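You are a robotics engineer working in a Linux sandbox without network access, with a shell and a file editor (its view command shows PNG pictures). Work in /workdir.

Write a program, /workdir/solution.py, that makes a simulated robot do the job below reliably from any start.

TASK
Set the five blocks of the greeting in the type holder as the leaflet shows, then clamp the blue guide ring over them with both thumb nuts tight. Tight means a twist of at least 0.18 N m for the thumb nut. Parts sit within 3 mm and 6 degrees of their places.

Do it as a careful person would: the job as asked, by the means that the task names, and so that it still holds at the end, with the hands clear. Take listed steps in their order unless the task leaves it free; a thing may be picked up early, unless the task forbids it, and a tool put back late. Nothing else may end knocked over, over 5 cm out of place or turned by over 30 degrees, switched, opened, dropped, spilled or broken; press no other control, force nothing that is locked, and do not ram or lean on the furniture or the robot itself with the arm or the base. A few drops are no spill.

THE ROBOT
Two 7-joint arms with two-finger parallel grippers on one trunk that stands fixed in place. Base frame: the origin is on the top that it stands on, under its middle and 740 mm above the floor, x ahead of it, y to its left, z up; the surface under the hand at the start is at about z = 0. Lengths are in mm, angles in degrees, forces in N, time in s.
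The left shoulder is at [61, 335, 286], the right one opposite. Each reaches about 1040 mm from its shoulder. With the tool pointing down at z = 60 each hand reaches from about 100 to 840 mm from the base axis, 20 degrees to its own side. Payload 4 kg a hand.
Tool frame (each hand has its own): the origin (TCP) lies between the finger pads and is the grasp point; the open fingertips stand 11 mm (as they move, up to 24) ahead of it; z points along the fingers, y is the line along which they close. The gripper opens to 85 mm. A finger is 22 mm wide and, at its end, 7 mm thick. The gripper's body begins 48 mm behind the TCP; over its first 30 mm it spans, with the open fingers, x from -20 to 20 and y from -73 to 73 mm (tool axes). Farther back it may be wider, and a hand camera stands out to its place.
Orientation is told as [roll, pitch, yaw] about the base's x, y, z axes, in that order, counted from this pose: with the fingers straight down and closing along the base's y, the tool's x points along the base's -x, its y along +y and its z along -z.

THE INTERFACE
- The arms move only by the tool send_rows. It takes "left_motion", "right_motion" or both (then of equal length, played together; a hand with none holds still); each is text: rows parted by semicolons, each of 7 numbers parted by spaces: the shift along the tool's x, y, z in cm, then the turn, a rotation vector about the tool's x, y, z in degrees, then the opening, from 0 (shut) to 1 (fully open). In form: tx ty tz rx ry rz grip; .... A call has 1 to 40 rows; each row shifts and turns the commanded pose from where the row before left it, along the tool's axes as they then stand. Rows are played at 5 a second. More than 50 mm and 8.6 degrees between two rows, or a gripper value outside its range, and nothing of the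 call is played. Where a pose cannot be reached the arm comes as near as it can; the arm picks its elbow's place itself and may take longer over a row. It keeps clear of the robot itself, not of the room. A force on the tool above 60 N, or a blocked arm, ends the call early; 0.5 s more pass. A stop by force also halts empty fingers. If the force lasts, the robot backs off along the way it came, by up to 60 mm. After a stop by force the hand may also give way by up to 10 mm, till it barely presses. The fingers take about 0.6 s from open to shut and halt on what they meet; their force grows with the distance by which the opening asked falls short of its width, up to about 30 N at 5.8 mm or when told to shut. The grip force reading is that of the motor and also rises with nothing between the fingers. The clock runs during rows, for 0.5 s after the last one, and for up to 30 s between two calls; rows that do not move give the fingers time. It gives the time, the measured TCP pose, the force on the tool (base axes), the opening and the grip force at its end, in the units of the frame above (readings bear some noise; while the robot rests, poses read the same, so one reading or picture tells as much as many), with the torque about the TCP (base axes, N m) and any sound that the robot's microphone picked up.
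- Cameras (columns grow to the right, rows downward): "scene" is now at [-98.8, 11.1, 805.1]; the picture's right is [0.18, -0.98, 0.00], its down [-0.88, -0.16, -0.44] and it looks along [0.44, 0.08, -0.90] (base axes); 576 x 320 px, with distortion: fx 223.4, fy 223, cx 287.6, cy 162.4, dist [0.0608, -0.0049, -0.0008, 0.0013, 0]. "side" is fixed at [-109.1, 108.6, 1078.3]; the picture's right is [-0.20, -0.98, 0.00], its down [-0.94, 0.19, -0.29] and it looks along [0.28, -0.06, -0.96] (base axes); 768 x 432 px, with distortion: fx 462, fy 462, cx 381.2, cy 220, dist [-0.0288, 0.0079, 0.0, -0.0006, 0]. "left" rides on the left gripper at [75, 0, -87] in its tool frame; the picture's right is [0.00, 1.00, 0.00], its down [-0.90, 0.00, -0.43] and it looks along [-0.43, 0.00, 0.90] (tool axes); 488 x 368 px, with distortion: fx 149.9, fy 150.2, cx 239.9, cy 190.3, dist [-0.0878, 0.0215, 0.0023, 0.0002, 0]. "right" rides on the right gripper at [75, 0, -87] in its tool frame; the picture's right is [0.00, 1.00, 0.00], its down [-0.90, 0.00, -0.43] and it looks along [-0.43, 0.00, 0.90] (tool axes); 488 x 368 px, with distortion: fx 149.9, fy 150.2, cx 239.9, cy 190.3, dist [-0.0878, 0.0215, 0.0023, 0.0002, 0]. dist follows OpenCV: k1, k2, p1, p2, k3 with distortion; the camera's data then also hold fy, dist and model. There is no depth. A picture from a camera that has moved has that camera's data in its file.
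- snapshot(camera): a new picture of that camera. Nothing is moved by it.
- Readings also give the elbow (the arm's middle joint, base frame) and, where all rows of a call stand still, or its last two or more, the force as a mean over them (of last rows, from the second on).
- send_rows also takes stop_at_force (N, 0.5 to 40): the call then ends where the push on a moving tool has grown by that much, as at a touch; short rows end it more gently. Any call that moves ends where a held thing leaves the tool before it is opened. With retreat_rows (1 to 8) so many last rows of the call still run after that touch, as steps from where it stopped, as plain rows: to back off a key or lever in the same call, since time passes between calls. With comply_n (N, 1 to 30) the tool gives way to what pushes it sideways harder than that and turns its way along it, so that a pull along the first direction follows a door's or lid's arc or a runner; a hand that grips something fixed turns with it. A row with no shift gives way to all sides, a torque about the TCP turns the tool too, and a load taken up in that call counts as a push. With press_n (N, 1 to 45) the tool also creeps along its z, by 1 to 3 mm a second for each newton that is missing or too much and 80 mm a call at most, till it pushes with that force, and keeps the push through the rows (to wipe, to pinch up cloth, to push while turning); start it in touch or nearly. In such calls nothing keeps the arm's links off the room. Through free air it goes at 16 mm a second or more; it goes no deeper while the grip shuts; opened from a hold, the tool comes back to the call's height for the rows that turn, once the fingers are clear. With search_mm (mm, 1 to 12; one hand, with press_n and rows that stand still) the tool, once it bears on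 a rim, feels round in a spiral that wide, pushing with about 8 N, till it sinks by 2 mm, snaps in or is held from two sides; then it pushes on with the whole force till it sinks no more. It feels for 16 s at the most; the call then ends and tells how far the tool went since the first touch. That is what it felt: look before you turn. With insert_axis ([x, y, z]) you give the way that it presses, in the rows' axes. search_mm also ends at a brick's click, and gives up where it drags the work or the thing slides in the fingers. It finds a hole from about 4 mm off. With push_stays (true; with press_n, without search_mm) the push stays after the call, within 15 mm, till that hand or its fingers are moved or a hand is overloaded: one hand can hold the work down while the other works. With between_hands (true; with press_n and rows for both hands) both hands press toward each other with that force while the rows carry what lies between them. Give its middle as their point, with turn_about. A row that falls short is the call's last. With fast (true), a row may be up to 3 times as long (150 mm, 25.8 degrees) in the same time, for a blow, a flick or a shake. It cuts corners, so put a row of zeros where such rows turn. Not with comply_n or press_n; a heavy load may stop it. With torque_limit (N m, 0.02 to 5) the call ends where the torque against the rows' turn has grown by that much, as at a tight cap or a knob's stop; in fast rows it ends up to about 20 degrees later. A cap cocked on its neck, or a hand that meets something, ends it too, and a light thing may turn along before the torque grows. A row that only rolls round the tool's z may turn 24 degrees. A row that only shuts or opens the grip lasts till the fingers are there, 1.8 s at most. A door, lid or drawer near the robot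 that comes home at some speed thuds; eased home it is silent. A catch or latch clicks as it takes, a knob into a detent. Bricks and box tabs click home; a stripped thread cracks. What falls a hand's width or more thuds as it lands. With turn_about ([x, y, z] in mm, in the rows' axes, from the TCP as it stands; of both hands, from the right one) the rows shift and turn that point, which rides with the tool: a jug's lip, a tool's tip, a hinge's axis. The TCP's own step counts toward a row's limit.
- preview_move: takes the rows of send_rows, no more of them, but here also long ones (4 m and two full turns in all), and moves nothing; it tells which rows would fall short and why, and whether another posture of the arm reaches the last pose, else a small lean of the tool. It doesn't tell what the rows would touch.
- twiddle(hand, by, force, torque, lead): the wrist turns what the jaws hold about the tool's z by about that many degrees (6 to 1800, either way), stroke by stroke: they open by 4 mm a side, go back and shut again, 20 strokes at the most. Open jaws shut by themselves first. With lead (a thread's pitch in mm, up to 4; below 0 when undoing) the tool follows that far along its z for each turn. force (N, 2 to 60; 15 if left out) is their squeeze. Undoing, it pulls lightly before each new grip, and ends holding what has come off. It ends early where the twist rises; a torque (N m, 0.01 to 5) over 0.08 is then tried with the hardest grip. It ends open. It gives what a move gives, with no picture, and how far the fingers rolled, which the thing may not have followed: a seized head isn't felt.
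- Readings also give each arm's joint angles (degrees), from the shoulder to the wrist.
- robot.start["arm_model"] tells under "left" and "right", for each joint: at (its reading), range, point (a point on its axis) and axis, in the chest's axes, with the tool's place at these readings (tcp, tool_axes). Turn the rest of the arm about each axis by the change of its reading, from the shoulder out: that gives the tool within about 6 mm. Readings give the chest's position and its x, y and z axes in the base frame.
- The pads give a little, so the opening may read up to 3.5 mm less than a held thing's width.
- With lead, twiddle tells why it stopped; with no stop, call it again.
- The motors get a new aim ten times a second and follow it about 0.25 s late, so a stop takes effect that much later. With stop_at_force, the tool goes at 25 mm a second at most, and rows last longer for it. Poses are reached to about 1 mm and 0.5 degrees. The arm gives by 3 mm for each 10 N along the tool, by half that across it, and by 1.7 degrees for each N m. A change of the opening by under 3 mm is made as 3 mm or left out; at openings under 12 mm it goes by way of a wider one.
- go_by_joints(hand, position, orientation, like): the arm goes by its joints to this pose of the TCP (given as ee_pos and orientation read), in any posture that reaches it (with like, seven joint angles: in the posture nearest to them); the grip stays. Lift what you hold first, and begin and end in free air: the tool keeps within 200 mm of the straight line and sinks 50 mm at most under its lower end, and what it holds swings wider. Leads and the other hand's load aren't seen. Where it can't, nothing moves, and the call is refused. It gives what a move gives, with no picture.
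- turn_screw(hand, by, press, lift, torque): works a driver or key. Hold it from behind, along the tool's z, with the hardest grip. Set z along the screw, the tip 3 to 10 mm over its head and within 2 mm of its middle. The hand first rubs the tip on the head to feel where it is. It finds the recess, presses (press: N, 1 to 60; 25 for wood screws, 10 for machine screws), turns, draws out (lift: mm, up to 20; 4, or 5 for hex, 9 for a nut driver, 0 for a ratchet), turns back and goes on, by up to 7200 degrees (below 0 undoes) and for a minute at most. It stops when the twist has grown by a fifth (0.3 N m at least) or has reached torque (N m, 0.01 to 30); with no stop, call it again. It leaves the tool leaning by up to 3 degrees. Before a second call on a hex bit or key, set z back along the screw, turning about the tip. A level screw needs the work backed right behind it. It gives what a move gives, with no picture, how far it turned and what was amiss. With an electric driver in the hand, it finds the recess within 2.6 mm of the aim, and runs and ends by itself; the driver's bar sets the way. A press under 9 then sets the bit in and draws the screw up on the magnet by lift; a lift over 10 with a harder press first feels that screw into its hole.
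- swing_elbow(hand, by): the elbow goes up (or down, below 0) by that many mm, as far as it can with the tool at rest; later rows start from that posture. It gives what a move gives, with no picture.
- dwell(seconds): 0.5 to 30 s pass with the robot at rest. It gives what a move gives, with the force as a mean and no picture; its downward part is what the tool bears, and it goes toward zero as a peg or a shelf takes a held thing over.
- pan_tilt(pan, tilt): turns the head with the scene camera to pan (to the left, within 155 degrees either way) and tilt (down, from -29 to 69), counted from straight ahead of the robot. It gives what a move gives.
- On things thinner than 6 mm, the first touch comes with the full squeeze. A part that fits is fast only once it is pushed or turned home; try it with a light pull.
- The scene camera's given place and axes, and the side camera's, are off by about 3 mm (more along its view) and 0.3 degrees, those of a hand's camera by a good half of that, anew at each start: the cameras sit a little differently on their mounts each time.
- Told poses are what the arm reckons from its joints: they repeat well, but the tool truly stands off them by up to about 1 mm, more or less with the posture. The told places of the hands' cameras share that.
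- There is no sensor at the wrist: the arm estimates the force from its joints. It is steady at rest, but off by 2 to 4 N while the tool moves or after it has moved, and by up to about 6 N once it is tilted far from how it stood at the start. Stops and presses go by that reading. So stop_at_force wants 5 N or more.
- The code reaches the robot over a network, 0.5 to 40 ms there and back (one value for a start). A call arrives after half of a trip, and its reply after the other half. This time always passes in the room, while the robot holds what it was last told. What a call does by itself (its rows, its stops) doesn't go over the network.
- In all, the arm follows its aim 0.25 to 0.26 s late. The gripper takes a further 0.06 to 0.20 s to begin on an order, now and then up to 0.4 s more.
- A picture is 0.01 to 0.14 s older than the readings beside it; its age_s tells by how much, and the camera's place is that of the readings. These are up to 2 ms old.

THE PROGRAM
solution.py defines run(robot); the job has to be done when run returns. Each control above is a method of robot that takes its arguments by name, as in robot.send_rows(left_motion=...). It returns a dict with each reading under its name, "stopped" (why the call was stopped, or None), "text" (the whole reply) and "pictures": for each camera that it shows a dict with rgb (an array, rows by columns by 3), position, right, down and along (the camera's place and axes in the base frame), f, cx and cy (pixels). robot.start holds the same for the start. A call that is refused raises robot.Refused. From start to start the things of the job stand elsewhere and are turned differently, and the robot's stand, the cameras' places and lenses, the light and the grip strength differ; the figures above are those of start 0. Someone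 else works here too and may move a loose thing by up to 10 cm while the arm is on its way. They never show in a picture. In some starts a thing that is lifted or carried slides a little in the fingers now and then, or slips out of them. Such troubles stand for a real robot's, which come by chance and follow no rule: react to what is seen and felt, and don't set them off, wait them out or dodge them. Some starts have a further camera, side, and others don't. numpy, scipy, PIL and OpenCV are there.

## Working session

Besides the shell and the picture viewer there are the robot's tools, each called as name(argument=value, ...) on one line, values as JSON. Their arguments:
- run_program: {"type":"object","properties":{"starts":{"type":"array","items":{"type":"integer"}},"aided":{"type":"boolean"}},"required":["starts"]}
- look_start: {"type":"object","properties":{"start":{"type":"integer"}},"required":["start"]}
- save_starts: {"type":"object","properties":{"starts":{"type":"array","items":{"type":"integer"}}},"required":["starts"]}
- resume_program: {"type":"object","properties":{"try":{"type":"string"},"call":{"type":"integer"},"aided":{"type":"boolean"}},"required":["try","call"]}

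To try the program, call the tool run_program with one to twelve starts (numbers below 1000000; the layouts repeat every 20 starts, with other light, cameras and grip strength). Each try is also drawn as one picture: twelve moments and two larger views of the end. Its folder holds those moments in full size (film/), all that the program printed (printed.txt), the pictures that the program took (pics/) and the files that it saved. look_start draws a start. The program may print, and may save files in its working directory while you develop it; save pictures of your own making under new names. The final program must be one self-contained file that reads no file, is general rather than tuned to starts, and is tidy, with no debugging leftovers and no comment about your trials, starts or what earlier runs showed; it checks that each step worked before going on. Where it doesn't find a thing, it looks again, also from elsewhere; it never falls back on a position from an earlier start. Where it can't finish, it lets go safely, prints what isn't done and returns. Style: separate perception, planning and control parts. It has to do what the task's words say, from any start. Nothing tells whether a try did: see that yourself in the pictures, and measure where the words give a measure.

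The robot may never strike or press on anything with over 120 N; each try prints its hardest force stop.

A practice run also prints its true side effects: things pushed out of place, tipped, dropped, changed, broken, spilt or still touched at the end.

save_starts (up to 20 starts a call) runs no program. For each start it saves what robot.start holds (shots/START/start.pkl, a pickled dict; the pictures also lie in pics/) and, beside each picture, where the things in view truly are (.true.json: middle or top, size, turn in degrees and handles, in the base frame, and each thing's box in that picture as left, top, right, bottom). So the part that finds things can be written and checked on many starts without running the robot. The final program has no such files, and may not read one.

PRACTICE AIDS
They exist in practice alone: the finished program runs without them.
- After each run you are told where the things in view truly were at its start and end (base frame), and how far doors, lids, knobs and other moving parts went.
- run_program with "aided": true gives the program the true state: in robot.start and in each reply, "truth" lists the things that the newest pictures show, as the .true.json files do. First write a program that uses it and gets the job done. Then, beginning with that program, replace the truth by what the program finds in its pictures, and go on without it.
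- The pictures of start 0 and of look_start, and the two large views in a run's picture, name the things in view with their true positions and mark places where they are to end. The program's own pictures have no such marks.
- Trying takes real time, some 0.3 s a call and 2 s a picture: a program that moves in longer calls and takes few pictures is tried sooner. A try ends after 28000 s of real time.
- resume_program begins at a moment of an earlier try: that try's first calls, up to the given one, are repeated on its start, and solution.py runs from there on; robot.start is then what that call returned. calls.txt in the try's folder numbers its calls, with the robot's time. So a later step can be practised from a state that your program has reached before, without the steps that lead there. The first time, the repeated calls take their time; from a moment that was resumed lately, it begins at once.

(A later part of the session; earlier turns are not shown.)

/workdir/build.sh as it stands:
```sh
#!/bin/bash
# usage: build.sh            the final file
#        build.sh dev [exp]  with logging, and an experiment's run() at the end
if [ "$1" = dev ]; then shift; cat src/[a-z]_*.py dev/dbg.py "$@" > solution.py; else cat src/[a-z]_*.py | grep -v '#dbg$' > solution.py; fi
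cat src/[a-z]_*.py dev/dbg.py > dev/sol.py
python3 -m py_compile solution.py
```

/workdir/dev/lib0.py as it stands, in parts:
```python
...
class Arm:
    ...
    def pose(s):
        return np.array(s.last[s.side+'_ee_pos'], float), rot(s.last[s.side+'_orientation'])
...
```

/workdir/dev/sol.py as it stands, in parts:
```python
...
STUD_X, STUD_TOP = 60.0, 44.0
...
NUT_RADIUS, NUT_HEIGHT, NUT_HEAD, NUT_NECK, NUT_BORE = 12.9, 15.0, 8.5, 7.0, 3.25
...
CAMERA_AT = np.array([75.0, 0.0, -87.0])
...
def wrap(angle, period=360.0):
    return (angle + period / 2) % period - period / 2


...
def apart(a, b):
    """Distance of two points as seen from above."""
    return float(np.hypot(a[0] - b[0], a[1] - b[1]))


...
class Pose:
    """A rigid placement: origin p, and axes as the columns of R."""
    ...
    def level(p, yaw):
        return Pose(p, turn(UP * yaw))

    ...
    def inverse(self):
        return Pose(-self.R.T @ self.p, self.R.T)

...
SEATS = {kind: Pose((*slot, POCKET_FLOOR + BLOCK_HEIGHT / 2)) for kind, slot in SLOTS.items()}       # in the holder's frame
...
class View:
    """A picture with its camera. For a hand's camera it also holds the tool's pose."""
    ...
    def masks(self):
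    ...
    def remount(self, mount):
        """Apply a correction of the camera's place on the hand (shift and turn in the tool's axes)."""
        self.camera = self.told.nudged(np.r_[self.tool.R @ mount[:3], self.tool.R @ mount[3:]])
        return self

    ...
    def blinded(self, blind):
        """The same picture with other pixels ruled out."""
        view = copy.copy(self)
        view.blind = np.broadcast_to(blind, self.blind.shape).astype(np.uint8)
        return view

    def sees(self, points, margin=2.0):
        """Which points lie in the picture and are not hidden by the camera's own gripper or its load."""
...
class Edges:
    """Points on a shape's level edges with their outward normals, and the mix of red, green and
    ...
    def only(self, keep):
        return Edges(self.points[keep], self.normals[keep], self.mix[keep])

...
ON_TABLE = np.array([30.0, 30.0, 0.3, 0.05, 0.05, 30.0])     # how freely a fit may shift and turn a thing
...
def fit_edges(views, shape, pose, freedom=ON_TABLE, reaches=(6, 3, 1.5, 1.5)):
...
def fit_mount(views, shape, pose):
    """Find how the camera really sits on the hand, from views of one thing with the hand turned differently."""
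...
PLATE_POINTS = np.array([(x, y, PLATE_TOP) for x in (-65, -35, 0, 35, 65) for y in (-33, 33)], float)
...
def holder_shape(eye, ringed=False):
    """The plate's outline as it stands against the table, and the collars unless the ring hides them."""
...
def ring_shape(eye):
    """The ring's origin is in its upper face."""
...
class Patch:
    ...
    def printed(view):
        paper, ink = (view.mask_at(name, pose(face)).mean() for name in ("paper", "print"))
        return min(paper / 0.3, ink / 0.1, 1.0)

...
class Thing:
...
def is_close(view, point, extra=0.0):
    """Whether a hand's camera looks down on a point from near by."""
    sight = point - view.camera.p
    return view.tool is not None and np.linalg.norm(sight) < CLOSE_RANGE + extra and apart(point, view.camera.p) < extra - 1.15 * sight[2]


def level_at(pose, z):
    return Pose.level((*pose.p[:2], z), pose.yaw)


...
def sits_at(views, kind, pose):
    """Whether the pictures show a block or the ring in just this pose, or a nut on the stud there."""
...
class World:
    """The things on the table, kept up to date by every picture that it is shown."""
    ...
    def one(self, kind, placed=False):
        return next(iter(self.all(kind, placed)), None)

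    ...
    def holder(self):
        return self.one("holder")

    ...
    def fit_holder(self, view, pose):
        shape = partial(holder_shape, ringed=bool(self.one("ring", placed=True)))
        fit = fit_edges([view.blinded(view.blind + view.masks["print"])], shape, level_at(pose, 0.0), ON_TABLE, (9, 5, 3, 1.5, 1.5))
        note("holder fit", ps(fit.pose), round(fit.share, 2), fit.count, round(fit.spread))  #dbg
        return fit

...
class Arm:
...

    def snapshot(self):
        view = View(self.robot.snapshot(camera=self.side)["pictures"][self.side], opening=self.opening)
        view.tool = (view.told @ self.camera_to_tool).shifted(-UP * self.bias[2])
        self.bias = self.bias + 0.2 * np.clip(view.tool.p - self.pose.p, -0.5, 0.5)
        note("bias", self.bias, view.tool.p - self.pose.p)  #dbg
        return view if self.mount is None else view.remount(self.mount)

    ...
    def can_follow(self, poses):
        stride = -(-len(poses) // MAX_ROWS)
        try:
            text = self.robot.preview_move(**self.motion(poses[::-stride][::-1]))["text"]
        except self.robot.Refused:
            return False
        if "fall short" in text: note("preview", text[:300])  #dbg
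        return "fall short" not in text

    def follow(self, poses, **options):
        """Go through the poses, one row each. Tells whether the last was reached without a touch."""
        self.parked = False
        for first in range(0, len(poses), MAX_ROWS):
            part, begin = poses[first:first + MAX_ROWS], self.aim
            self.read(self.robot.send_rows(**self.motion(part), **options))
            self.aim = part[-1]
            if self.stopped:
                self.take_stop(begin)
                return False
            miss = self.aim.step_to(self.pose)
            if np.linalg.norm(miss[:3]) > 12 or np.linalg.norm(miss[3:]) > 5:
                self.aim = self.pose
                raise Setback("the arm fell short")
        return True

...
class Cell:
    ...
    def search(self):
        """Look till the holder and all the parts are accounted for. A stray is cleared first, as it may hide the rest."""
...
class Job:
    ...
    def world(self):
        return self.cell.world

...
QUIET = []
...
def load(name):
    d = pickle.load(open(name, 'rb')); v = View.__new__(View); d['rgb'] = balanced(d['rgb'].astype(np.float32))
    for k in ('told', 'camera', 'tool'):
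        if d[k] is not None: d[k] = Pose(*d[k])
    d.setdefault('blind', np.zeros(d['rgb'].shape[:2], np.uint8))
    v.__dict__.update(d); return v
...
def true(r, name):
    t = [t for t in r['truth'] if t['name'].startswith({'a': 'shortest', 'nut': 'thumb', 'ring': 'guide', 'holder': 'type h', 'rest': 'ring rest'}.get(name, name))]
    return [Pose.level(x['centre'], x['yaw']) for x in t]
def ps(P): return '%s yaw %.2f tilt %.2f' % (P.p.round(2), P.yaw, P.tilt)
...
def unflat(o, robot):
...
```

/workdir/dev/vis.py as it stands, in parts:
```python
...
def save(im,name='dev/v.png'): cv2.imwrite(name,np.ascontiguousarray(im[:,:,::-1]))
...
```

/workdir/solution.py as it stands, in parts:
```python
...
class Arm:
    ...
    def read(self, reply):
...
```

```bash
cd /workdir; ./build.sh; wc solution.py; grep -n "dbg\|note(\|log_view\|checkpoint\|pickle\|open(\|report(\| ps(" solution.py; python3 - <<'E'
import ast,re,collections
src=open('solution.py').read(); t=ast.parse(src)
names=collections.Counter(re.findall(r'[A-Za-z_]\w*',src))
defs=[]
for n in ast.walk(t):
    if isinstance(n,(ast.FunctionDef,ast.ClassDef)): defs.append(n.name)
    if isinstance(n,ast.alias): defs.append(n.asname or n.name)
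    if isinstance(n,ast.Name) and isinstance(n.ctx,ast.Store): defs.append(n.id)
    if isinstance(n,ast.Attribute) and isinstance(n.ctx,ast.Store): defs.append(n.attr)
print('once:',sorted({d for d in defs if names[d]<2}))
# unused locals / args
for f in ast.walk(t):
    if isinstance(f,ast.FunctionDef):
        st={n.id for n in ast.walk(f) if isinstance(n,ast.Name) and isinstance(n.ctx,ast.Store)}|{a.arg for a in f.args.args}
        ld={n.id for n in ast.walk(f) if isinstance(n,ast.Name) and isinstance(n.ctx,ast.Load)}
        u=st-ld-{'_','self'}
        if u: print(f.name,u)
import builtins
top=set(defs)|set(dir(builtins))|{a.arg for f in ast.walk(t) if isinstance(f,(ast.FunctionDef,ast.Lambda)) for a in f.args.args+f.args.kwonlyargs+[x for x in (f.args.vararg,f.args.kwarg) if x]}|{h.name for h in ast.walk(t) if isinstance(h,ast.ExceptHandler)}
print('undefined:',{n.id for n in ast.walk(t) if isinstance(n,ast.Name) and n.id not in top})
print('longest line',max(map(len,src.split('\n'))))
E
grep -n -i "start [0-9]\|trial\|\brun [0-9]\|earlier run\|layout" solution.py; cat src/c_block.py | cut -c1-170 | head -310
```

```text
  3177  18876 156578 solution.py
once: ['__matmul__']
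undefined: set()
longest line 160
# ======================================================================================
# Perception: blocks and nuts, by drawing the part and comparing the drawing with the picture
# ======================================================================================

GLYPH_STEP = 0.5
GLYPH_SHADES = " .+#"
GLYPHS = {
    "a": """
|              |
|    .......   |
|  .+##++++#+  |
| .+###+...#+. |
| .###+.   ..  |
| .####.       |
| .####++..    |
| .####++##+.  |
| .####..+###+ |
| .###+  .####.|
| .####   +###.|
| +####. .+###.|
|.+####+++###+ |
|.+++++.+++++. |
""",
    "have": """
|                                                     .... |
|                                                    +###+ |
|                                                   .####. |
|                                                   .####  |
|                                                   .####  |
|                                                   .####  |
|    ....      ...         .      ......       ......####  |
|  .+###++.  .+##.  ..++++++.  +####+###.    .+###+++####  |
| +###++###. .+##.   .+####+  +####. .+#+.  .+###++++####  |
|.###+  +###. .+#.   .+###+   +###.   .++.  .###+.  .####  |
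|+###.  ####+  +#+. .+####.  .####.        .+###+.  .+###  |
|+###+.+####+  .+#+..+###+   .####+....   ..+###+....####  |
|.+##++######.  .++++####.   .#####++++++...+###+...+####  |
|......+#####.   ++++###+    .+###+++####+..+###+...+####. |
|       ####+.   .######.    .+###...+####..+###+...+####  |
|      .####+    .+####+      ####. .+####...###+.  .###+  |
|      +###+      .####.     .####+..+####. .####. .+####  |
|.+++++###+       .###+      .####+++####+..+####+..+####+ |
|.++++++++         .#+       .+++++++++++.  ++++++...+++#+.|
|   .               .                ...        ..         |
|                                                          |
|                                                          |
|                                                          |
|                                                          |
""",
    "heart": """
|    ..+++.       ..++...    |
|   .+#####++.   .+######+   |
|  .#########+  +#########+  |
|  ###########+++##########. |
| +########################+ |
| +#########################.|
| +#########################.|
| +#########################.|
| .########################+ |
|  +#######################. |
|   +#####################+  |
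|   .####################+   |
|     +#################+    |
|      +###############+     |
|       +############+.      |
|        .##########+        |
|         .+#######+         |
|           +#####.          |
|            +###.           |
|             +#+            |
|             .+.            |
|                            |
""",
    "day": """
|                                              |
|                               ......         |
|                              .+###++.        |
|                              .+####.         |
|                               +###+          |
|                               +###+          |
|                               +###+          |
| ....   ......     ........    +####+....     |
|.++++. .++##++.  .+#######+.  .+####+++##+.   |
|.+##+. .+####++..+####+.+##+. .+###+..+####.  |
| .+++.  +####+..+####+   .+.   +###+   .####. |
|  +++. .+###+.  +####.         +###+    +###+ |
|  .+#+..####+   .####++...    .+###+    +###+ |
|  .+##+####+.   .#####+##++.  .+###+.   +###+ |
|   .+######+    .####+.+####. .+###+.   +###+ |
|   .+#####+.    +####.  +###+..+###+.  .+###+ |
|    .+####+.    .####.  +####..+###+.  .+###. |
|    .+####.     +####+..+####..+####.  +###+. |
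|     .+##+.    .+#####+#####++++####+++###+.  |
|      +##+     .++++++++##++..++###++###++.   |
|      .+#.                     ..........     |
|      .+#+                                    |
|       .++. ...                               |
|        +++++++                               |
|        .++###+                               |
|         ..+..                                |
""",
    "lovely": """
|                                                                        |
|                 ....                                              ...  |
|                +###+.                                            ++#++.|
|               .+###+.                                           .+####.|
|                +###.                                             +###+ |
|                +###.                                             +###+ |
|               .+###.                                             +###+ |
| ...   ......  .+###.       ..      ...     .         ......      +###+ |
|.+#+. .++####+..+###.   .+#+##++   .+#+.   .+####+. .+######+..  .+###+ |
|.##+.  .#####+..+###.  .+###++##+. .+#+.   .#####+..+###++####+. .+###+ |
| .#+   .####+. .+###.  +###. .###+  .#+.   .####+  +###+..+###+. .+###+ |
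|  ++.  +####.. .+###. .####. .####.  +#+   +####. .+###+..+####. .+###+.|
|  ++. .+###+.. .+###. .####+.+####+  .#+  .####+  .####+..+####+..+###+ |
|  .++..####... .+###. .+####+#####.  .++. +###+.  .####+..+####+..+###+ |
|   ++++###+... .+###.  ...++.+####.   .+++####.   .####+..+####+..+###+ |
|   .+#####.    .+###.         ####.    +#####+     +###+  .####+..+###+ |
|    +####+.    .+###.        .####.    .#####.     +###+  .####.  +###+ |
|    .####.     .+###+        +###+      +###+      .###+..+###+   +###+.|
|     +##+.    .+#####. ...+++###+       .###.       +###++###+.  .#####.|
|     .#+.     .+####+....+++##+.         +#+         .++++++.    .+++++.|
|     .++.      ..        ....                                           |
|      ++.   ..                                                          |
|      .++.  ++                                                          |
|       .++.+#+.                                                         |
|        +####+.                                                         |
|         ++++.                                                          |
""",
}

PIXEL_BLUR = 0.75
FACES = [(axis, sign) for axis in range(3) for sign in (1, -1)]


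def glyph(name, blur):
    """Ink cover of a block's face and a little more, blurred by so many mm."""
    rows = GLYPHS[name].strip("\n").split("\n")
    ink = np.array([[GLYPH_SHADES.index(c) for c in row.strip("|")] for row in rows], np.float32) / 3
    face = np.array([BLOCK_WIDTH, BLOCK_LENGTH[name]]) / GLYPH_STEP
    margins = [(int(m), int(m)) for m in (face - ink.shape) / 2 + 2]
    return ndimage.gaussian_filter(np.pad(ink, margins), blur / GLYPH_STEP)


def shade_steps(place, count):
    """Weights that blend so many shades along a place that runs from -1 to 1."""
    return np.maximum(1 - np.abs((np.clip(place, -1, 1) + 1) / 2 * (count - 1) - np.arange(count)[:, None]), 0)


class Patch:
    """The pixels round a part, in two colour channels in which the ground behind it is blank.
    On a mixed ground, what lies just outside the part's outline is taken to go on behind it."""

    def __init__(self, view, kind, pose, mixed=False, border=4):
        self.view, self.kind = view, kind
        outline = view.project(pose(corners(kind)))
        size = np.array(view.rgb.shape[1::-1]) - 1
        low = np.clip(np.floor(outline.min(0)) - border, 0, size).astype(int)
        high = np.clip(np.ceil(outline.max(0)) + border, 0, size).astype(int)
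        pixels = np.mgrid[low[0]:high[0] + 1, low[1]:high[1] + 1].reshape(2, -1).T
        sides = ConvexHull(outline).equations
        outside = (pixels @ sides[:, :2].T + sides[:, 2]).max(1)
        pixels, outside = pixels[outside < border], outside[outside < border]
        self.usable = (outside < 0).sum() > 40 and (outside > 2.2).sum() > 10
        if not self.usable:
            return
        self.rays = view.rays(pixels)
        self.flat = (self.rays @ view.camera.R)[:, :2] * view.focal[0]
        colour = view.rgb[pixels[:, 1], pixels[:, 0]]
        ground = np.flatnonzero(outside > 2.2)
        blank = np.median(colour[ground], 0) + 1.0
        self.values = colour @ np.linalg.qr(np.c_[blank, [1.0, 0.0, 0.0], [0.0, 1.0, 0.0]])[0][:, 1:]
        self.behind = self.values[ground[cKDTree(pixels[ground]).query(pixels)[1]]] * mixed
        self.strength = np.sqrt((self.values[outside < 0] ** 2).mean())
        self.pixel_size = (pose.p - view.camera.p) @ view.camera.R[:, 2] / view.focal[0]
        if kind in BLOCK_LENGTH:
            self.ink = glyph(kind, 0.6 * PIXEL_BLUR * self.pixel_size)

    def flatten(self, points):
        q = (points - self.view.camera.p) @ self.view.camera.R
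        return q[:, :2] / q[:, 2:] * self.view.focal[0]

    def cover(self, outline):
        """How much of each pixel a convex outline covers."""
        q = self.flatten(outline)
        sides = np.roll(q, -1, 0) - q
        inward = sides[:, ::-1] * [-1, 1] / (np.linalg.norm(sides, axis=1, keepdims=True) + 1e-9)
        inward *= np.sign(inward[0] @ (q.mean(0) - q[0]))
        inside = (self.flat @ inward.T - (q * inward).sum(1)) / PIXEL_BLUR
        if len(q) > 4:
            return ndtr(inside.min(1))
        inside = ndtr(inside)
        return np.maximum(inside[:, 0] + inside[:, 2] - 1, 0) * np.maximum(inside[:, 1] + inside[:, 3] - 1, 0)

    def draw_block(self, pose):
        """Layers whose colours are left open: a few shades on each face, and the marks on top of them."""
        half = half_size(self.kind)
        eye, rays = pose.inverse()(self.view.camera.p), self.rays @ pose.R
        faces, marks = [], []
        for axis, sign in FACES:
            if sign * eye[axis] <= half[axis]:
                continue
            face = np.insert(np.array([(-1.0, -1.0), (1.0, -1.0), (1.0, 1.0), (-1.0, 1.0)]), axis, sign, 1)
            cover = self.cover(pose(face * half))
            towards = np.minimum(sign * rays[:, axis], -1e-3) * sign
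            spot = eye + rays * ((sign * half[axis] - eye[axis]) / towards)[:, None]
            along, printed = (2 if axis == 0 else 0), (axis, sign) == (2, 1)
            faces += list(cover * shade_steps(spot[:, along] / half[along], 3 if printed else 2))
            if printed:
                middle = (np.array(self.ink.shape) - 1) / 2
                at = [middle[0] - spot[:, 1] / GLYPH_STEP, middle[1] + spot[:, 0] / GLYPH_STEP]
                marks.append(cover * ndimage.map_coordinates(self.ink, at, order=1))
        return faces, marks

    def draw_nut(self, pose):
        eye = pose.inverse()(self.view.camera.p)
        up, down = UP * NUT_HEIGHT / 2, UP * (NUT_HEIGHT / 2 - NUT_HEAD)
        rim = np.array([heading(bearing(eye) + a) for a in np.arange(-90, 270, 10)])
        reach = np.degrees(np.arccos(min(NUT_RADIUS / max(np.hypot(*eye[:2]), 1e-6), 1.0)))
        near = np.array([heading(bearing(eye) + a) for a in np.linspace(-1, 1, 15) * max(reach, 1.0)])
        far = np.array([heading(bearing(eye) + 180 + a) for a in np.linspace(-1, 1, 23) * (180 - max(reach, 2.0))])
        top = self.cover(pose(NUT_RADIUS * rim + up))
        whole = self.cover(pose(np.vstack([NUT_RADIUS * near + down, NUT_RADIUS * far + up]))) if reach > 3 else top
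        middle, *ends = self.flatten(pose(np.array([up, up + NUT_RADIUS * rim[0], up + NUT_RADIUS * rim[9]])))
        across, along = np.linalg.lstsq(np.transpose(ends - middle), (self.flat - middle).T, rcond=None)[0]
        faces = [*(top * shade_steps(along, 2)), *(np.maximum(whole - top, 0) * shade_steps(across, 4))]
        return faces, [top * np.clip(across, -1, 1), self.cover(pose(NUT_BORE * rim[::2] + up))]

    def residuals(self, pose):
        faces, marks = self.draw_nut(pose) if self.kind == "nut" else self.draw_block(pose)
        layers = np.array(faces + marks).T
        values = self.values - self.behind * (1 - np.sum(faces, 0))[:, None]
        colours = np.linalg.solve(layers.T @ layers + 1e-2 * np.eye(layers.shape[1]), layers.T @ values)
        return values - layers @ colours

    def misfit(self, pose):
        """What the drawing leaves unexplained, as a share of what is there."""
        return float(np.sqrt((self.residuals(pose) ** 2).mean()) / max(self.strength, 1.0))


def fit_standing(view, kind, pose, mixed=(False, True)):
    """Refine the pose of an upright block or nut. Gives the pose and the misfit."""
    start, freedom = pose, np.array([30.0, 30.0, 0.02, 0.01, 0.01, 0.01 if kind == "nut" else 30.0])
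    for ground in mixed:
        patch = Patch(view, kind, pose, ground)
        if not patch.usable:
            return pose, 1.0
        scatter = 0.12 * patch.strength + 2.0
        pose = pose.nudged(solve(lambda x: (patch.residuals(pose.nudged(x)).ravel() / scatter,
                                            start.step_to(pose.nudged(x)) / freedom), 6))
    return pose, patch.misfit(pose)


def inkiness(colour):
    """About zero for bare wood in any light, and higher where it is printed."""
    red, green, blue = np.moveaxis(colour, -1, 0)
    return np.maximum((red - green - 0.36 * (red - blue)) / (red + green + 20), -0.05)


def find_mark(view, kind, pose, reach):
    """Look for a block's print or a nut's bore in the plane of its upper face. Gives the likeness and the shift in that plane."""
    face = pose @ Pose(UP * half_size(kind)[2])
    blur = 0.8 * np.linalg.norm(face.p - view.camera.p) / view.focal[0]
    if kind == "nut":
        mark = ndtr((NUT_BORE - GLYPH_STEP * np.hypot(*np.mgrid[-12:13, -12:13])) / blur)
    else:
        mark = glyph(kind, blur)[4:-4, 4:-4]
    ys, xs = (spaced(GLYPH_STEP * size / 2 + reach, GLYPH_STEP) for size in mark.shape)
    colour = view.sample(view.project(face(np.stack([*np.meshgrid(xs, -ys), np.zeros((len(ys), len(xs)))], -1))))
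    shown = -np.log(colour[..., :2].sum(-1) + 30) if kind == "nut" else inkiness(colour)
    likeness = cv2.matchTemplate(shown.astype(np.float32), mark.astype(np.float32), cv2.TM_CCOEFF_NORMED)
    likeness = cv2.resize(likeness, None, fx=5, fy=5, interpolation=cv2.INTER_CUBIC)
    row, column = np.unravel_index(likeness.argmax(), likeness.shape) - (np.array(likeness.shape) - 1) / 2
    return float(likeness.max()), np.array([column, -row, 0.0]) * GLYPH_STEP / 5


def glyph_guesses(view, centre, radius):
    """(likeness, name, pose) of upright blocks near a point of the plane of their faces, the best first."""
    line = np.arange(-int(radius + 24), int(radius + 24) + 1.0)
    square = np.stack([*np.meshgrid(line, -line), np.zeros((len(line), len(line)))], -1)
    pixels = view.project(centre + square)
    red, green, _ = np.moveaxis(view.sample(pixels), -1, 0)
    redness = np.maximum((red - green) / (red + green + 20), 0.05).astype(np.float32)
    redness += np.random.default_rng(0).normal(0, 0.01, redness.shape).astype(np.float32)
    blur = 0.8 * np.linalg.norm(centre - view.camera.p) / view.focal[0]
    inks = {name: cv2.resize(glyph(name, blur), None, fx=GLYPH_STEP, fy=GLYPH_STEP, interpolation=cv2.INTER_AREA) for name in GLYPHS}
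    best, middle = {}, (len(line) - 1) / 2
    for yaw in np.arange(0.0, 180.0, 7.5):
        turned = cv2.warpAffine(redness, cv2.getRotationMatrix2D((middle, middle), -yaw, 1.0), redness.shape, borderMode=cv2.BORDER_REFLECT)
        for name, ink in inks.items():
            for flip in (0, 2):
                likeness = cv2.matchTemplate(turned, np.rot90(ink, flip).copy(), cv2.TM_CCOEFF_NORMED)
                rows, columns = np.indices(likeness.shape) + (np.array(ink.shape)[:, None, None] - 1) / 2 - middle
                at = np.unravel_index(np.argmax(likeness - (np.hypot(rows, columns) > radius)), likeness.shape)
                if likeness[at] > best.get(name, (0.0,))[0]:
                    place = centre + turn(UP * yaw) @ [columns[at], -rows[at], -BLOCK_HEIGHT / 2]
                    best[name] = (float(likeness[at]), name, Pose.level(place, yaw + 90 * flip))
    return sorted(best.values(), key=lambda guess: -guess[0])
```

run_program(starts=[56])

```text
start 56: the program ran to its end; ended at 1084 s after 430 calls; force stops 0; side effects: none; picture: runs/038_start56/film.png
truly, at the start (base frame, mm): type holder middle [243.0, 444.0, 22.0], turned 173.0 degrees; have type block middle [418.0, 203.0, 12.0], turned 178.0 degrees; shortest type block middle [534.0, 337.0, 12.0], turned 24.0 degrees; day type block middle [486.0, 308.0, 12.0], turned -116.0 degrees; heart type block middle [374.0, 380.0, 12.0], turned 85.0 degrees; lovely type block middle [445.0, 336.0, 12.0], turned 31.0 degrees; guide ring middle [208.0, 165.0, 15.0], turned -108.0 degrees; thumb nut middle [459.0, 238.0, 8.0], turned -129.0 degrees; thumb nut middle [338.0, 340.0, 8.0], turned 135.0 degrees; leaflet middle [486.0, 51.0, 133.0], turned -133.0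 degrees; ring rest middle [208.0, 165.0, 6.0], turned -108.0 degrees
truly, at the end (base frame, mm): type holder middle [267.0, 458.0, 22.0], turned 153.0 degrees; have type block middle [253.0, 450.0, 18.0], turned 153.0 degrees; shortest type block middle [277.0, 438.0, 18.0], turned 153.0 degrees; day type block middle [264.0, 476.0, 18.0], turned 153.0 degrees; heart type block middle [288.0, 464.0, 18.0], turned 153.0 degrees; lovely type block middle [267.0, 458.0, 18.0], turned 153.0 degrees; guide ring middle [267.0, 458.0, 28.0], turned -27.0 degrees; thumb nut middle [214.0, 485.0, 38.0], turned -40.0 degrees; thumb nut middle [321.0, 431.0, 38.0], turned 178.0 degrees; leaflet middle [486.0, 51.0, 133.0], turned -133.0 degrees
Trying again: the grip on the ring is not as wide as it should be
Trying again: no hand can take the lovely as it lies
Trying again: no hand can take the a as it lies
Trying again: no hand can take the have as it lies
Done: the greeting is set, and the ring is clamped with both nuts tight.
```

View /workdir/runs/038_start56/film.png

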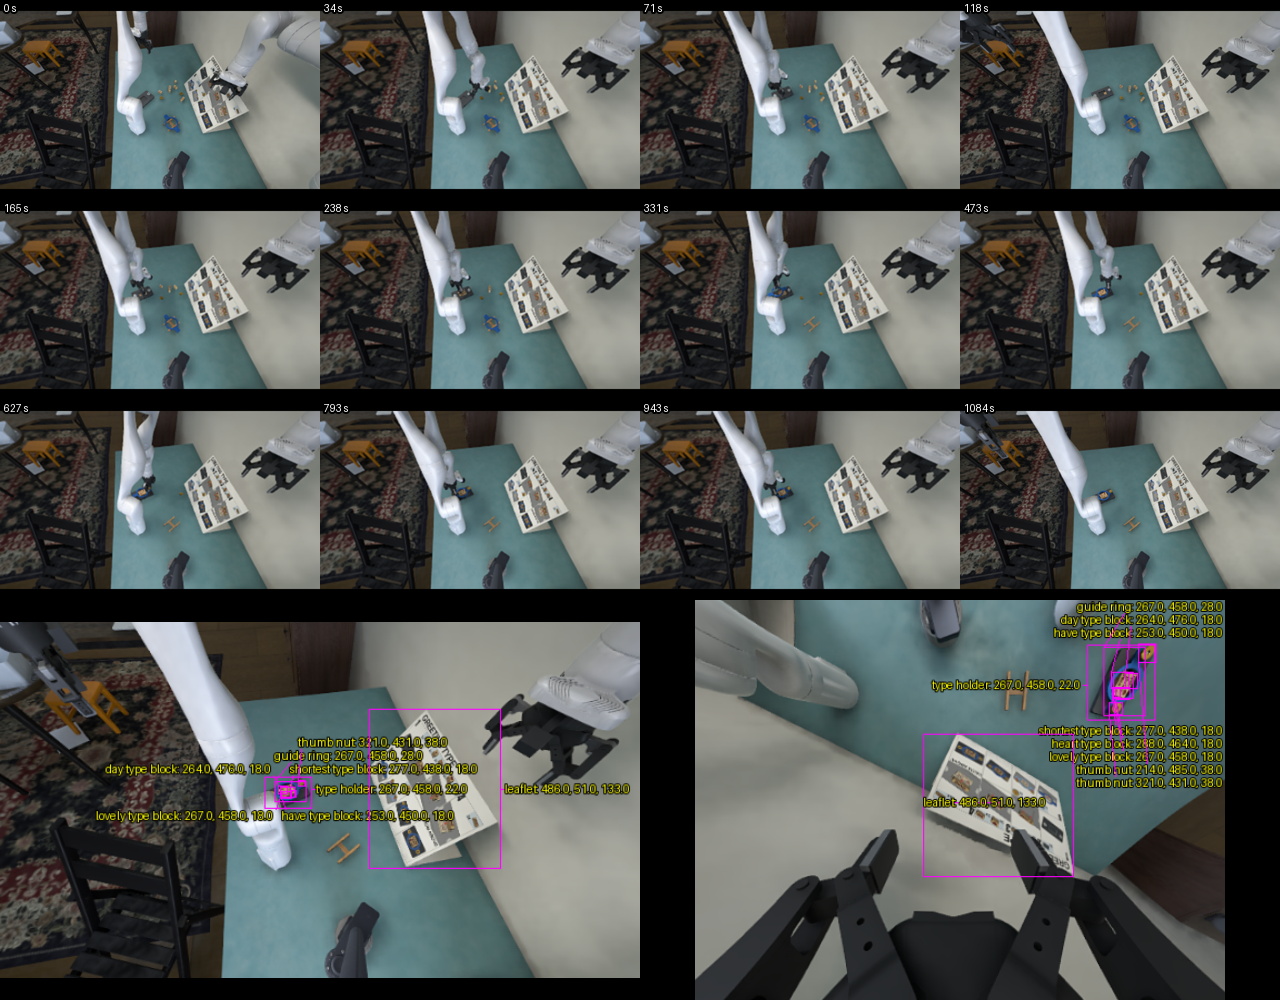

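```bash
cd /workdir; ls runs/038_start56/pics | grep png | tr '\n' ' '; awk 'NR>=175 && NR<=275' runs/038_start56/calls.txt | tr '\n' ';' | sed 's/preview_move/p/g; s/send_rows/r/g; s/snapshot/SNAP/g'
```

```text
000_left.png 000_right.png 000_scene.png 000_side.png 006_scene.png 007_side.png 011_left.png 014_left.png 018_left.png 023_left.png 026_left.png 030_left.png 034_left.png 037_left.png 043_left.png 057_left.png 062_left.png 066_left.png 072_left.png 076_left.png 087_left.png 091_left.png 095_scene.png 096_side.png 099_left.png 103_left.png 108_left.png 112_left.png 117_left.png 122_left.png 138_left.png 141_left.png 146_left.png 151_left.png 156_left.png 159_left.png 169_left.png 172_left.png 177_left.png 182_left.png 187_left.png 191_left.png 204_left.png 207_left.png 212_left.png 216_left.png 221_left.png 225_left.png 244_left.png 247_left.png 253_left.png 258_left.png 262_left.png 266_left.png 269_left.png 271_left.png 273_left.png 279_left.png 282_left.png 286_left.png 289_left.png 292_left.png 296_left.png 310_left.png 313_left.png 316_left.png 319_left.png 322_left.png 325_left.png 330_left.png 335_left.png 339_left.png 343_left.png 403_left.png 408_left.png 413_left.png 418_left.png 484_left.png 175 246.6 s p;176 249.1 s r;177 249.1 s SNAP;178 250.4 s r;179 250.4 s p;180 253.0 s r;181 253.0 s SNAP;182 254.1 s r;183 256.2 s r;184 257.9 s r;185 257.9 s SNAP;186 259.8 s r;187 259.9 s p;188 267.2 s r;189 267.2 s SNAP;190 269.4 s r;191 270.6 s r;192 271.7 s r;193 271.7 s SNAP;194 273.6 s r;195 276.2 s r;196 278.7 s r;197 280.2 s r;198 281.5 s r;199 282.9 s r;200 284.0 s r;201 285.3 s r;202 286.6 s r;203 287.6 s r;204 290.6 s r;205 292.2 s r;206 293.7 s r;207 295.3 s r;208 295.3 s p;209 296.9 s r;210 296.9 s SNAP;211 297.1 s p;212 300.8 s r;213 300.9 s SNAP;214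 302.5 s r;215 302.6 s p;216 311.4 s r;217 313.5 s r;218 313.5 s SNAP;219 314.6 s r;220 317.1 s r;221 318.2 s r;222 319.6 s r;223 319.6 s SNAP;224 321.4 s r;225 321.7 s p;226 329.3 s r;227 329.3 s SNAP;228 329.5 s p;229 331.0 s r;230 331.0 s SNAP;231 332.5 s r;232 333.6 s r;233 333.6 s SNAP;234 335.4 s r;235 335.4 s SNAP;236 338.7 s r;237 338.7 s SNAP;238 339.9 s r;239 341.4 s r;240 343.0 s r;241 343.1 s p;242 345.4 s r;243 345.4 s SNAP;244 345.7 s p;245 348.2 s r;246 348.2 s SNAP;247 348.5 s p;248 350.5 s r;249 350.5 s SNAP;250 350.7 s p;251 352.6 s r;252 352.6 s SNAP;253 352.9 s p;254 357.2 s r;255 357.2 s SNAP;256 357.4 s p;257 361.7 s r;258 363.2 s swing_elbow;259 363.3 s SNAP;260 365.2 s r;261 365.3 s p;262 371.4 s r;263 372.3 s r;264 375.4 s r;265 376.8 s r;266 377.9 s r;267 379.4 s r;268 388.0 s r;269 388.1 s p;270 391.6 s r;271 391.6 s SNAP;272 391.9 s p;273 395.6 s r;274 395.7 s SNAP;275 395.9 s p;
```

```bash
cd /workdir; python3 - <<'E'
import cv2,numpy as np
ns=[271,273,279,282,286,289,292,296,310,313,316,319]
ims=[]
for n in ns:
    im=cv2.imread(f'runs/038_start56/pics/{n:03d}_left.png')[20:300,60:430].copy(); cv2.putText(im,str(n),(5,20),0,0.6,(0,255,255),1); ims.append(im)
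cv2.imwrite('dev/v.png',np.vstack([np.hstack(ims[i:i+4]) for i in range(0,12,4)]))
E
cat runs/038_start56/pics/279_left.json
```

```text
{"position": [318.8, 463.5, 152.7], "right": [-0.5403, -0.8414, 0.0057], "down": [-0.7552, 0.488, 0.4376], "along": [-0.371, 0.2321, -0.8991], "f": 149.9, "cx": 239.9, "cy": 190.3, "fy": 150.2, "dist": [-0.0878, 0.0215, 0.0023, 0.0002, 0], "model": "radial", "age_s": 0.045}
```

View /workdir/dev/v.png

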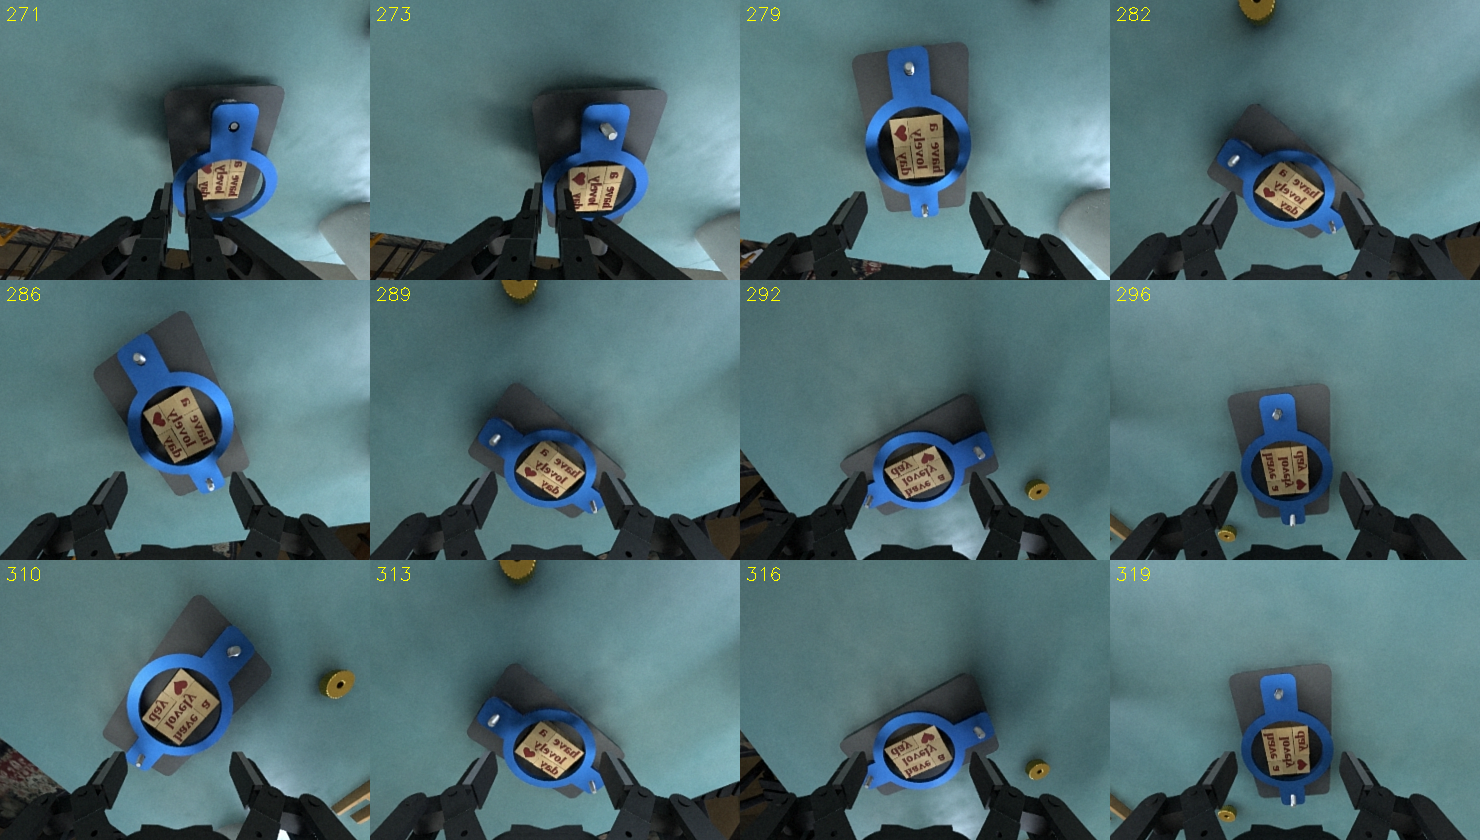

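```bash
cd /workdir; cat > dev/fin.py <<'E'
# views from the pictures that a final build left
import sys,glob,json; sys.path.insert(0,'dev')
from sol import *
import sol
from PIL import Image
def pic(d,n,side):
    j=json.load(open(f'{d}/pics/{n:03d}_{side}.json')); j['rgb']=np.array(Image.open(f'{d}/pics/{n:03d}_{side}.png').convert('RGB')); return j
CAM=Pose(CAMERA_AT,np.array([[0,1,0],[-0.9,0,-0.43],[-0.43,0,0.9]]).T/np.array([1,np.hypot(.9,.43),np.hypot(.9,.43)]))
def view(d,n,side,mount=None,opening=85.0):
    v=View(pic(d,n,side),opening=opening); v.tool=v.told@CAM.inverse()
    return v if mount is None else v.remount(mount)
E
cat > dev/t43.py <<'E'
import sys; sys.path.insert(0,'dev')
from fin import *
d='runs/038_start56'
vs=[view(d,n,'left') for n in (14,18,23)]
mount,fit=fit_mount(vs,holder_shape,Pose.level((243,444,0),173)); print(mount,ps(fit.pose),fit.share)
w=World(Pose()); pose=Pose.level((283,483,0),153.5)
for n in (244,247):
    f=w.fit_holder(view(d,n,'left',mount),pose); pose=f.pose
w.things.append(Thing('ring',pose@SEATS['ring'],placed=True))
for ns in ((279,282),(286,289,292,296),(310,313,316,319)):
    vs=[view(d,n,'left',mount) for n in ns]
    for v in vs:
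        f=w.fit_holder(v,pose)
        print(f.is_sure)
    shape=partial(holder_shape,ringed=True)
    j=fit_edges([v.blinded(v.blind+v.masks['print']) for v in vs],shape,level_at(pose,0),ON_TABLE,(9,5,3,1.5,1.5)); print('joint',ps(j.pose),j.share,j.count)
    for k in SEATS: print(k,sits_at(vs,k,pose@SEATS[k]))
E
python3 dev/t43.py
```

```text
[-0.31  1.91  0.04  0.19 -0.2  -0.07] [244.32 444.55   0.18] yaw 173.05 tilt 0.06 0.9360655737704918
   [0] holder fit [283.91 485.93   0.45] yaw 153.18 tilt 0.01 0.95 190 33
   [0] holder fit [282.96 485.09   0.26] yaw 153.13 tilt 0.04 0.93 155 35
   [0] holder fit [283.92 485.     0.29] yaw 153.23 tilt 0.01 0.97 77 42
True
   [0] holder fit [284.63 486.48  -0.8 ] yaw 153.27 tilt 0.02 0.87 62 37
True
joint [283.94 485.12   0.32] yaw 153.18 tilt 0.00 0.7046979865771812 105
   [0] sits a [(0.97, [-0.9, 0.2]), (0.97, [-0.8, 0.3])]
a True
   [0] sits have [(0.96, [-0.4, 0.3]), (0.97, [-0.3, 0.3])]
have True
   [0] sits heart [(0.99, [-1.0, -0.2]), (0.99, [-1.1, -0.2])]
heart True
   [0] sits day [(0.96, [-0.4, -0.8]), (0.97, [-0.2, -0.7])]
day True
   [0] sits lovely [(0.95, [-0.7, 0.2]), (0.96, [-0.7, 0.3])]
lovely True
   [0] ring fit [283.82 485.35  31.39] yaw 153.30 tilt 0.29 0.94 311 27 54 53.0
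ring True
   [0] holder fit [283.43 485.11   0.31] yaw 153.18 tilt 0.01 0.97 71 43
True
   [0] holder fit [284.63 486.31  -0.75] yaw 153.22 tilt 0.01 0.85 60 38
True
   [0] holder fit [282.88 483.98  -0.18] yaw 153.72 tilt 0.02 0.42 27 26
False
   [0] holder fit [282.74 485.48   0.11] yaw 153.18 tilt 0.00 1.0 51 45
True
joint [283.48 485.21   0.34] yaw 153.19 tilt 0.03 0.6589147286821705 170
   [0] sits a [(0.98, [-0.6, 0.3]), (0.98, [-0.9, 0.1]), (0.98, [-0.2, -0.2]), (0.97, [0.1, 0.2])]
a True
   [0] sits have [(0.95, [0.1, 0.3]), (0.96, [-0.6, 0.2]), (0.96, [0.2, -0.2]), (0.97, [0.6, 0.3])]
have True
   [0] sits heart [(0.99, [-0.7, -0.1]), (0.99, [-1.2, -0.2]), (0.99, [-0.5, -0.6]), (0.98, [-0.2, 0.1])]
heart True
   [0] sits day [(0.95, [0.0, -0.6]), (0.96, [-0.3, -0.8]), (0.96, [0.3, -1.2]), (0.97, [0.4, -0.7])]
day True
   [0] sits lovely [(0.95, [-0.3, 0.3]), (0.95, [-0.7, 0.1]), (0.95, [0.0, -0.2]), (0.96, [0.3, 0.3])]
lovely True
   [0] ring fit [283.46 485.6   31.2 ] yaw 153.33 tilt 0.22 0.92 560 27 103 100.0
ring True
   [0] holder fit [283.93 485.77   0.24] yaw 153.20 tilt 0.01 0.97 73 42
True
   [0] holder fit [284.67 486.23  -0.7 ] yaw 153.13 tilt 0.01 0.83 58 40
True
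   [0] holder fit [283.02 484.66  -0.22] yaw 153.63 tilt 0.02 0.52 34 33
False
   [0] holder fit [282.67 485.8    0.28] yaw 153.17 tilt 0.00 0.98 49 45
False
joint [283.81 485.7    0.2 ] yaw 153.29 tilt 0.03 0.694980694980695 180
   [0] sits a [(0.98, [-0.7, -0.5]), (0.99, [-0.8, 0.2]), (0.98, [-0.2, -0.4]), (0.97, [0.3, -0.1])]
a True
   [0] sits have [(0.97, [-0.2, -0.4]), (0.97, [-0.3, 0.2]), (0.96, [0.2, -0.4]), (0.96, [0.9, 0.1])]
have True
   [0] sits heart [(0.99, [-0.8, -0.7]), (0.99, [-1.1, -0.2]), (0.99, [-0.4, -0.8]), (0.99, [0.3, -0.3])]
heart True
   [0] sits day [(0.96, [-0.1, -1.2]), (0.96, [-0.3, -0.7]), (0.96, [0.3, -1.2]), (0.97, [0.8, -0.8])]
day True
   [0] sits lovely [(0.95, [-0.3, -0.4]), (0.96, [-0.7, 0.2]), (0.95, [0.0, -0.4]), (0.96, [0.8, 0.2])]
lovely True
   [0] ring fit [283.3  485.32  31.16] yaw 153.15 tilt 0.14 0.87 528 28 103 100.9
ring True
```

```bash
cd /workdir; for d in runs/034_start*; do echo -n "$d "; grep -h "peck" $d/printed.txt | awk '{printf "%s ", ($3=="[0." && $4=="0.]")?"|":"x"}'; echo; done; cat > dev/t44.py <<'E'
import sys,glob; sys.path.insert(0,'dev')
from sol import *
class R: Refused=Exception
QUIET.append(1)
def with_ring(eye):
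    ring=ring_shape(eye-SEATS['ring'].p); ring=ring.only(np.abs(ring.points[:,0])<STUD_X-NUT_RADIUS-6)
    return Edges(ring.points+SEATS['ring'].p,ring.normals,ring.mix)
def top_only(eye):
    e=holder_shape(eye,True); return e.only(e.points[:,2]>1)
rows=[]
for d in sorted(glob.glob('runs/034_start*')):
    if d.endswith('38'): continue
    cps=sorted((int(f.split('/cp')[1][:-4]) for f in glob.glob(d+'/cp*.pkl')))
    for c in cps:
        job=unflat(pickle.load(open(f'{d}/cp{c:03d}.pkl','rb')),R)
        if job.cell.world and job.cell.world.one('ring',placed=True): break
    w=job.cell.world; true=w.holder.pose
    for n in sorted(int(f.split('/v')[1][:-4]) for f in glob.glob(d+'/v*.pkl')):
        if n<=c: continue
        v=load(f'{d}/v{n:03d}.pkl')
        if not(is_close(v,true.p,30.0) and v.sees(true(PLATE_POINTS)).sum()>2): continue
        f=w.fit_holder(v,true)
        b=v.blinded(v.blind+v.masks['print'])
        g=fit_edges([b],top_only,level_at(true,0),ON_TABLE,(9,5,3,1.5,1.5))
        h=fit_edges([v],with_ring,level_at(true,0),np.array([30,30,.3,.05,.05,.05]),(9,5,3,1.5,1.5))
        rows.append((apart(v.camera.p,true.p),f.is_sure,apart(f.pose.p,true.p),f.pose.p[2],abs(wrap(f.pose.yaw-true.yaw)),g.count,g.share,apart(g.pose.p,true.p),h.share,apart(h.pose.p,true.p)))
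rows=np.array(rows); np.save('dev/rows.npy',rows)
for lo,hi in ((0,40),(40,60),(60,80),(80,100),(100,200)):
    r=rows[(rows[:,0]>=lo)&(rows[:,0]<hi)]; s=r[r[:,1]>0]
    if len(s): print(lo,hi,len(r),'sure',len(s),'err',np.percentile(s[:,2],[50,90,100]).round(2),'yaw',s[:,4].max().round(2),'| top only',np.percentile(s[:,7],[50,90,100]).round(2),'| ring',np.percentile(r[:,9],[50,90,100]).round(2),r[:,8].min().round(2))
E
python3 dev/t44.py
```

```text
runs/034_start30 | | 
runs/034_start31 | | 
runs/034_start32 
runs/034_start33 | | 
runs/034_start34 | | 
runs/034_start35 | | 
runs/034_start36 | | 
runs/034_start37 | | 
runs/034_start38 
runs/034_start39 | | 
runs/034_start40 | x x x | 
runs/034_start41 | | 
0 40 28 sure 26 err [0.36 0.69 0.89] yaw 0.76 | top only [0.36 0.69 0.89] | ring [0.43 0.76 1.09] 0.9
40 60 25 sure 21 err [0.35 0.94 0.98] yaw 0.51 | top only [0.35 0.94 0.98] | ring [0.62 1.13 1.6 ] 0.86
60 80 6 sure 6 err [0.65 0.75 0.78] yaw 0.56 | top only [0.3  0.39 0.42] | ring [0.56 0.84 1.01] 0.92
80 100 33 sure 11 err [0.61 1.21 1.44] yaw 0.6 | top only [0.42 0.89 0.99] | ring [0.61 1.37 2.04] 0.75
100 200 33 sure 8 err [1.19 2.35 4.5 ] yaw 0.63 | top only [0.57 1.27 1.6 ] | ring [0.84 1.29 1.89] 0.5
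```

```bash
cd /workdir; python3 - <<'E'
import glob,re,ast,numpy as np
for d in sorted(glob.glob('runs/034_start*')):
    ring=False; a={False:[],True:[]}
    for l in open(d+'/printed.txt'):
        if 'holes [2' in l: ring=True
        m=re.search(r'sits (\w+) (\[.*\])',l)
        if m:
            for like,s in ast.literal_eval(m[2]):
                if like>0.8: a[ring].append(round(float(np.hypot(*s)),1))
    print(d[-2:],sorted(a[False])[-6:],sorted(a[True])[-4:])
E
```

```text
30 [1.1, 1.1, 1.2, 1.2, 1.4, 1.5] [0.7, 0.7, 0.9, 1.3]
31 [0.9, 0.9, 0.9, 1.0, 1.3, 1.4] [0.7, 0.7, 0.8, 0.9]
32 [0.8, 0.9, 0.9, 0.9, 1.0, 1.0] [1.2, 1.3, 1.6, 1.7]
33 [0.7, 0.8, 0.8, 0.8, 0.8, 0.8] [0.8, 0.8, 0.9, 1.0]
34 [0.8, 0.8, 0.9, 0.9, 0.9, 1.5] [0.4, 0.8, 0.8, 0.9]
35 [0.7, 0.8, 0.8, 0.8, 0.9, 0.9] [0.7, 0.7, 1.1, 1.3]
36 [0.8, 0.8, 0.8, 0.8, 0.8, 0.9] [0.8, 0.8, 0.9, 1.3]
37 [0.8, 0.8, 0.9, 0.9, 0.9, 1.1] [1.5, 1.5, 1.7, 1.7]
38 [] []
39 [0.8, 0.8, 0.8, 0.9, 0.9, 0.9] [1.0, 1.0, 1.1, 1.2]
40 [0.7, 0.7, 0.8, 0.9, 1.0, 1.1] [0.7, 0.7, 0.7, 0.9]
41 [0.9, 1.0, 1.1, 1.1, 1.1, 1.1] [0.8, 0.8, 0.9, 1.0]
```

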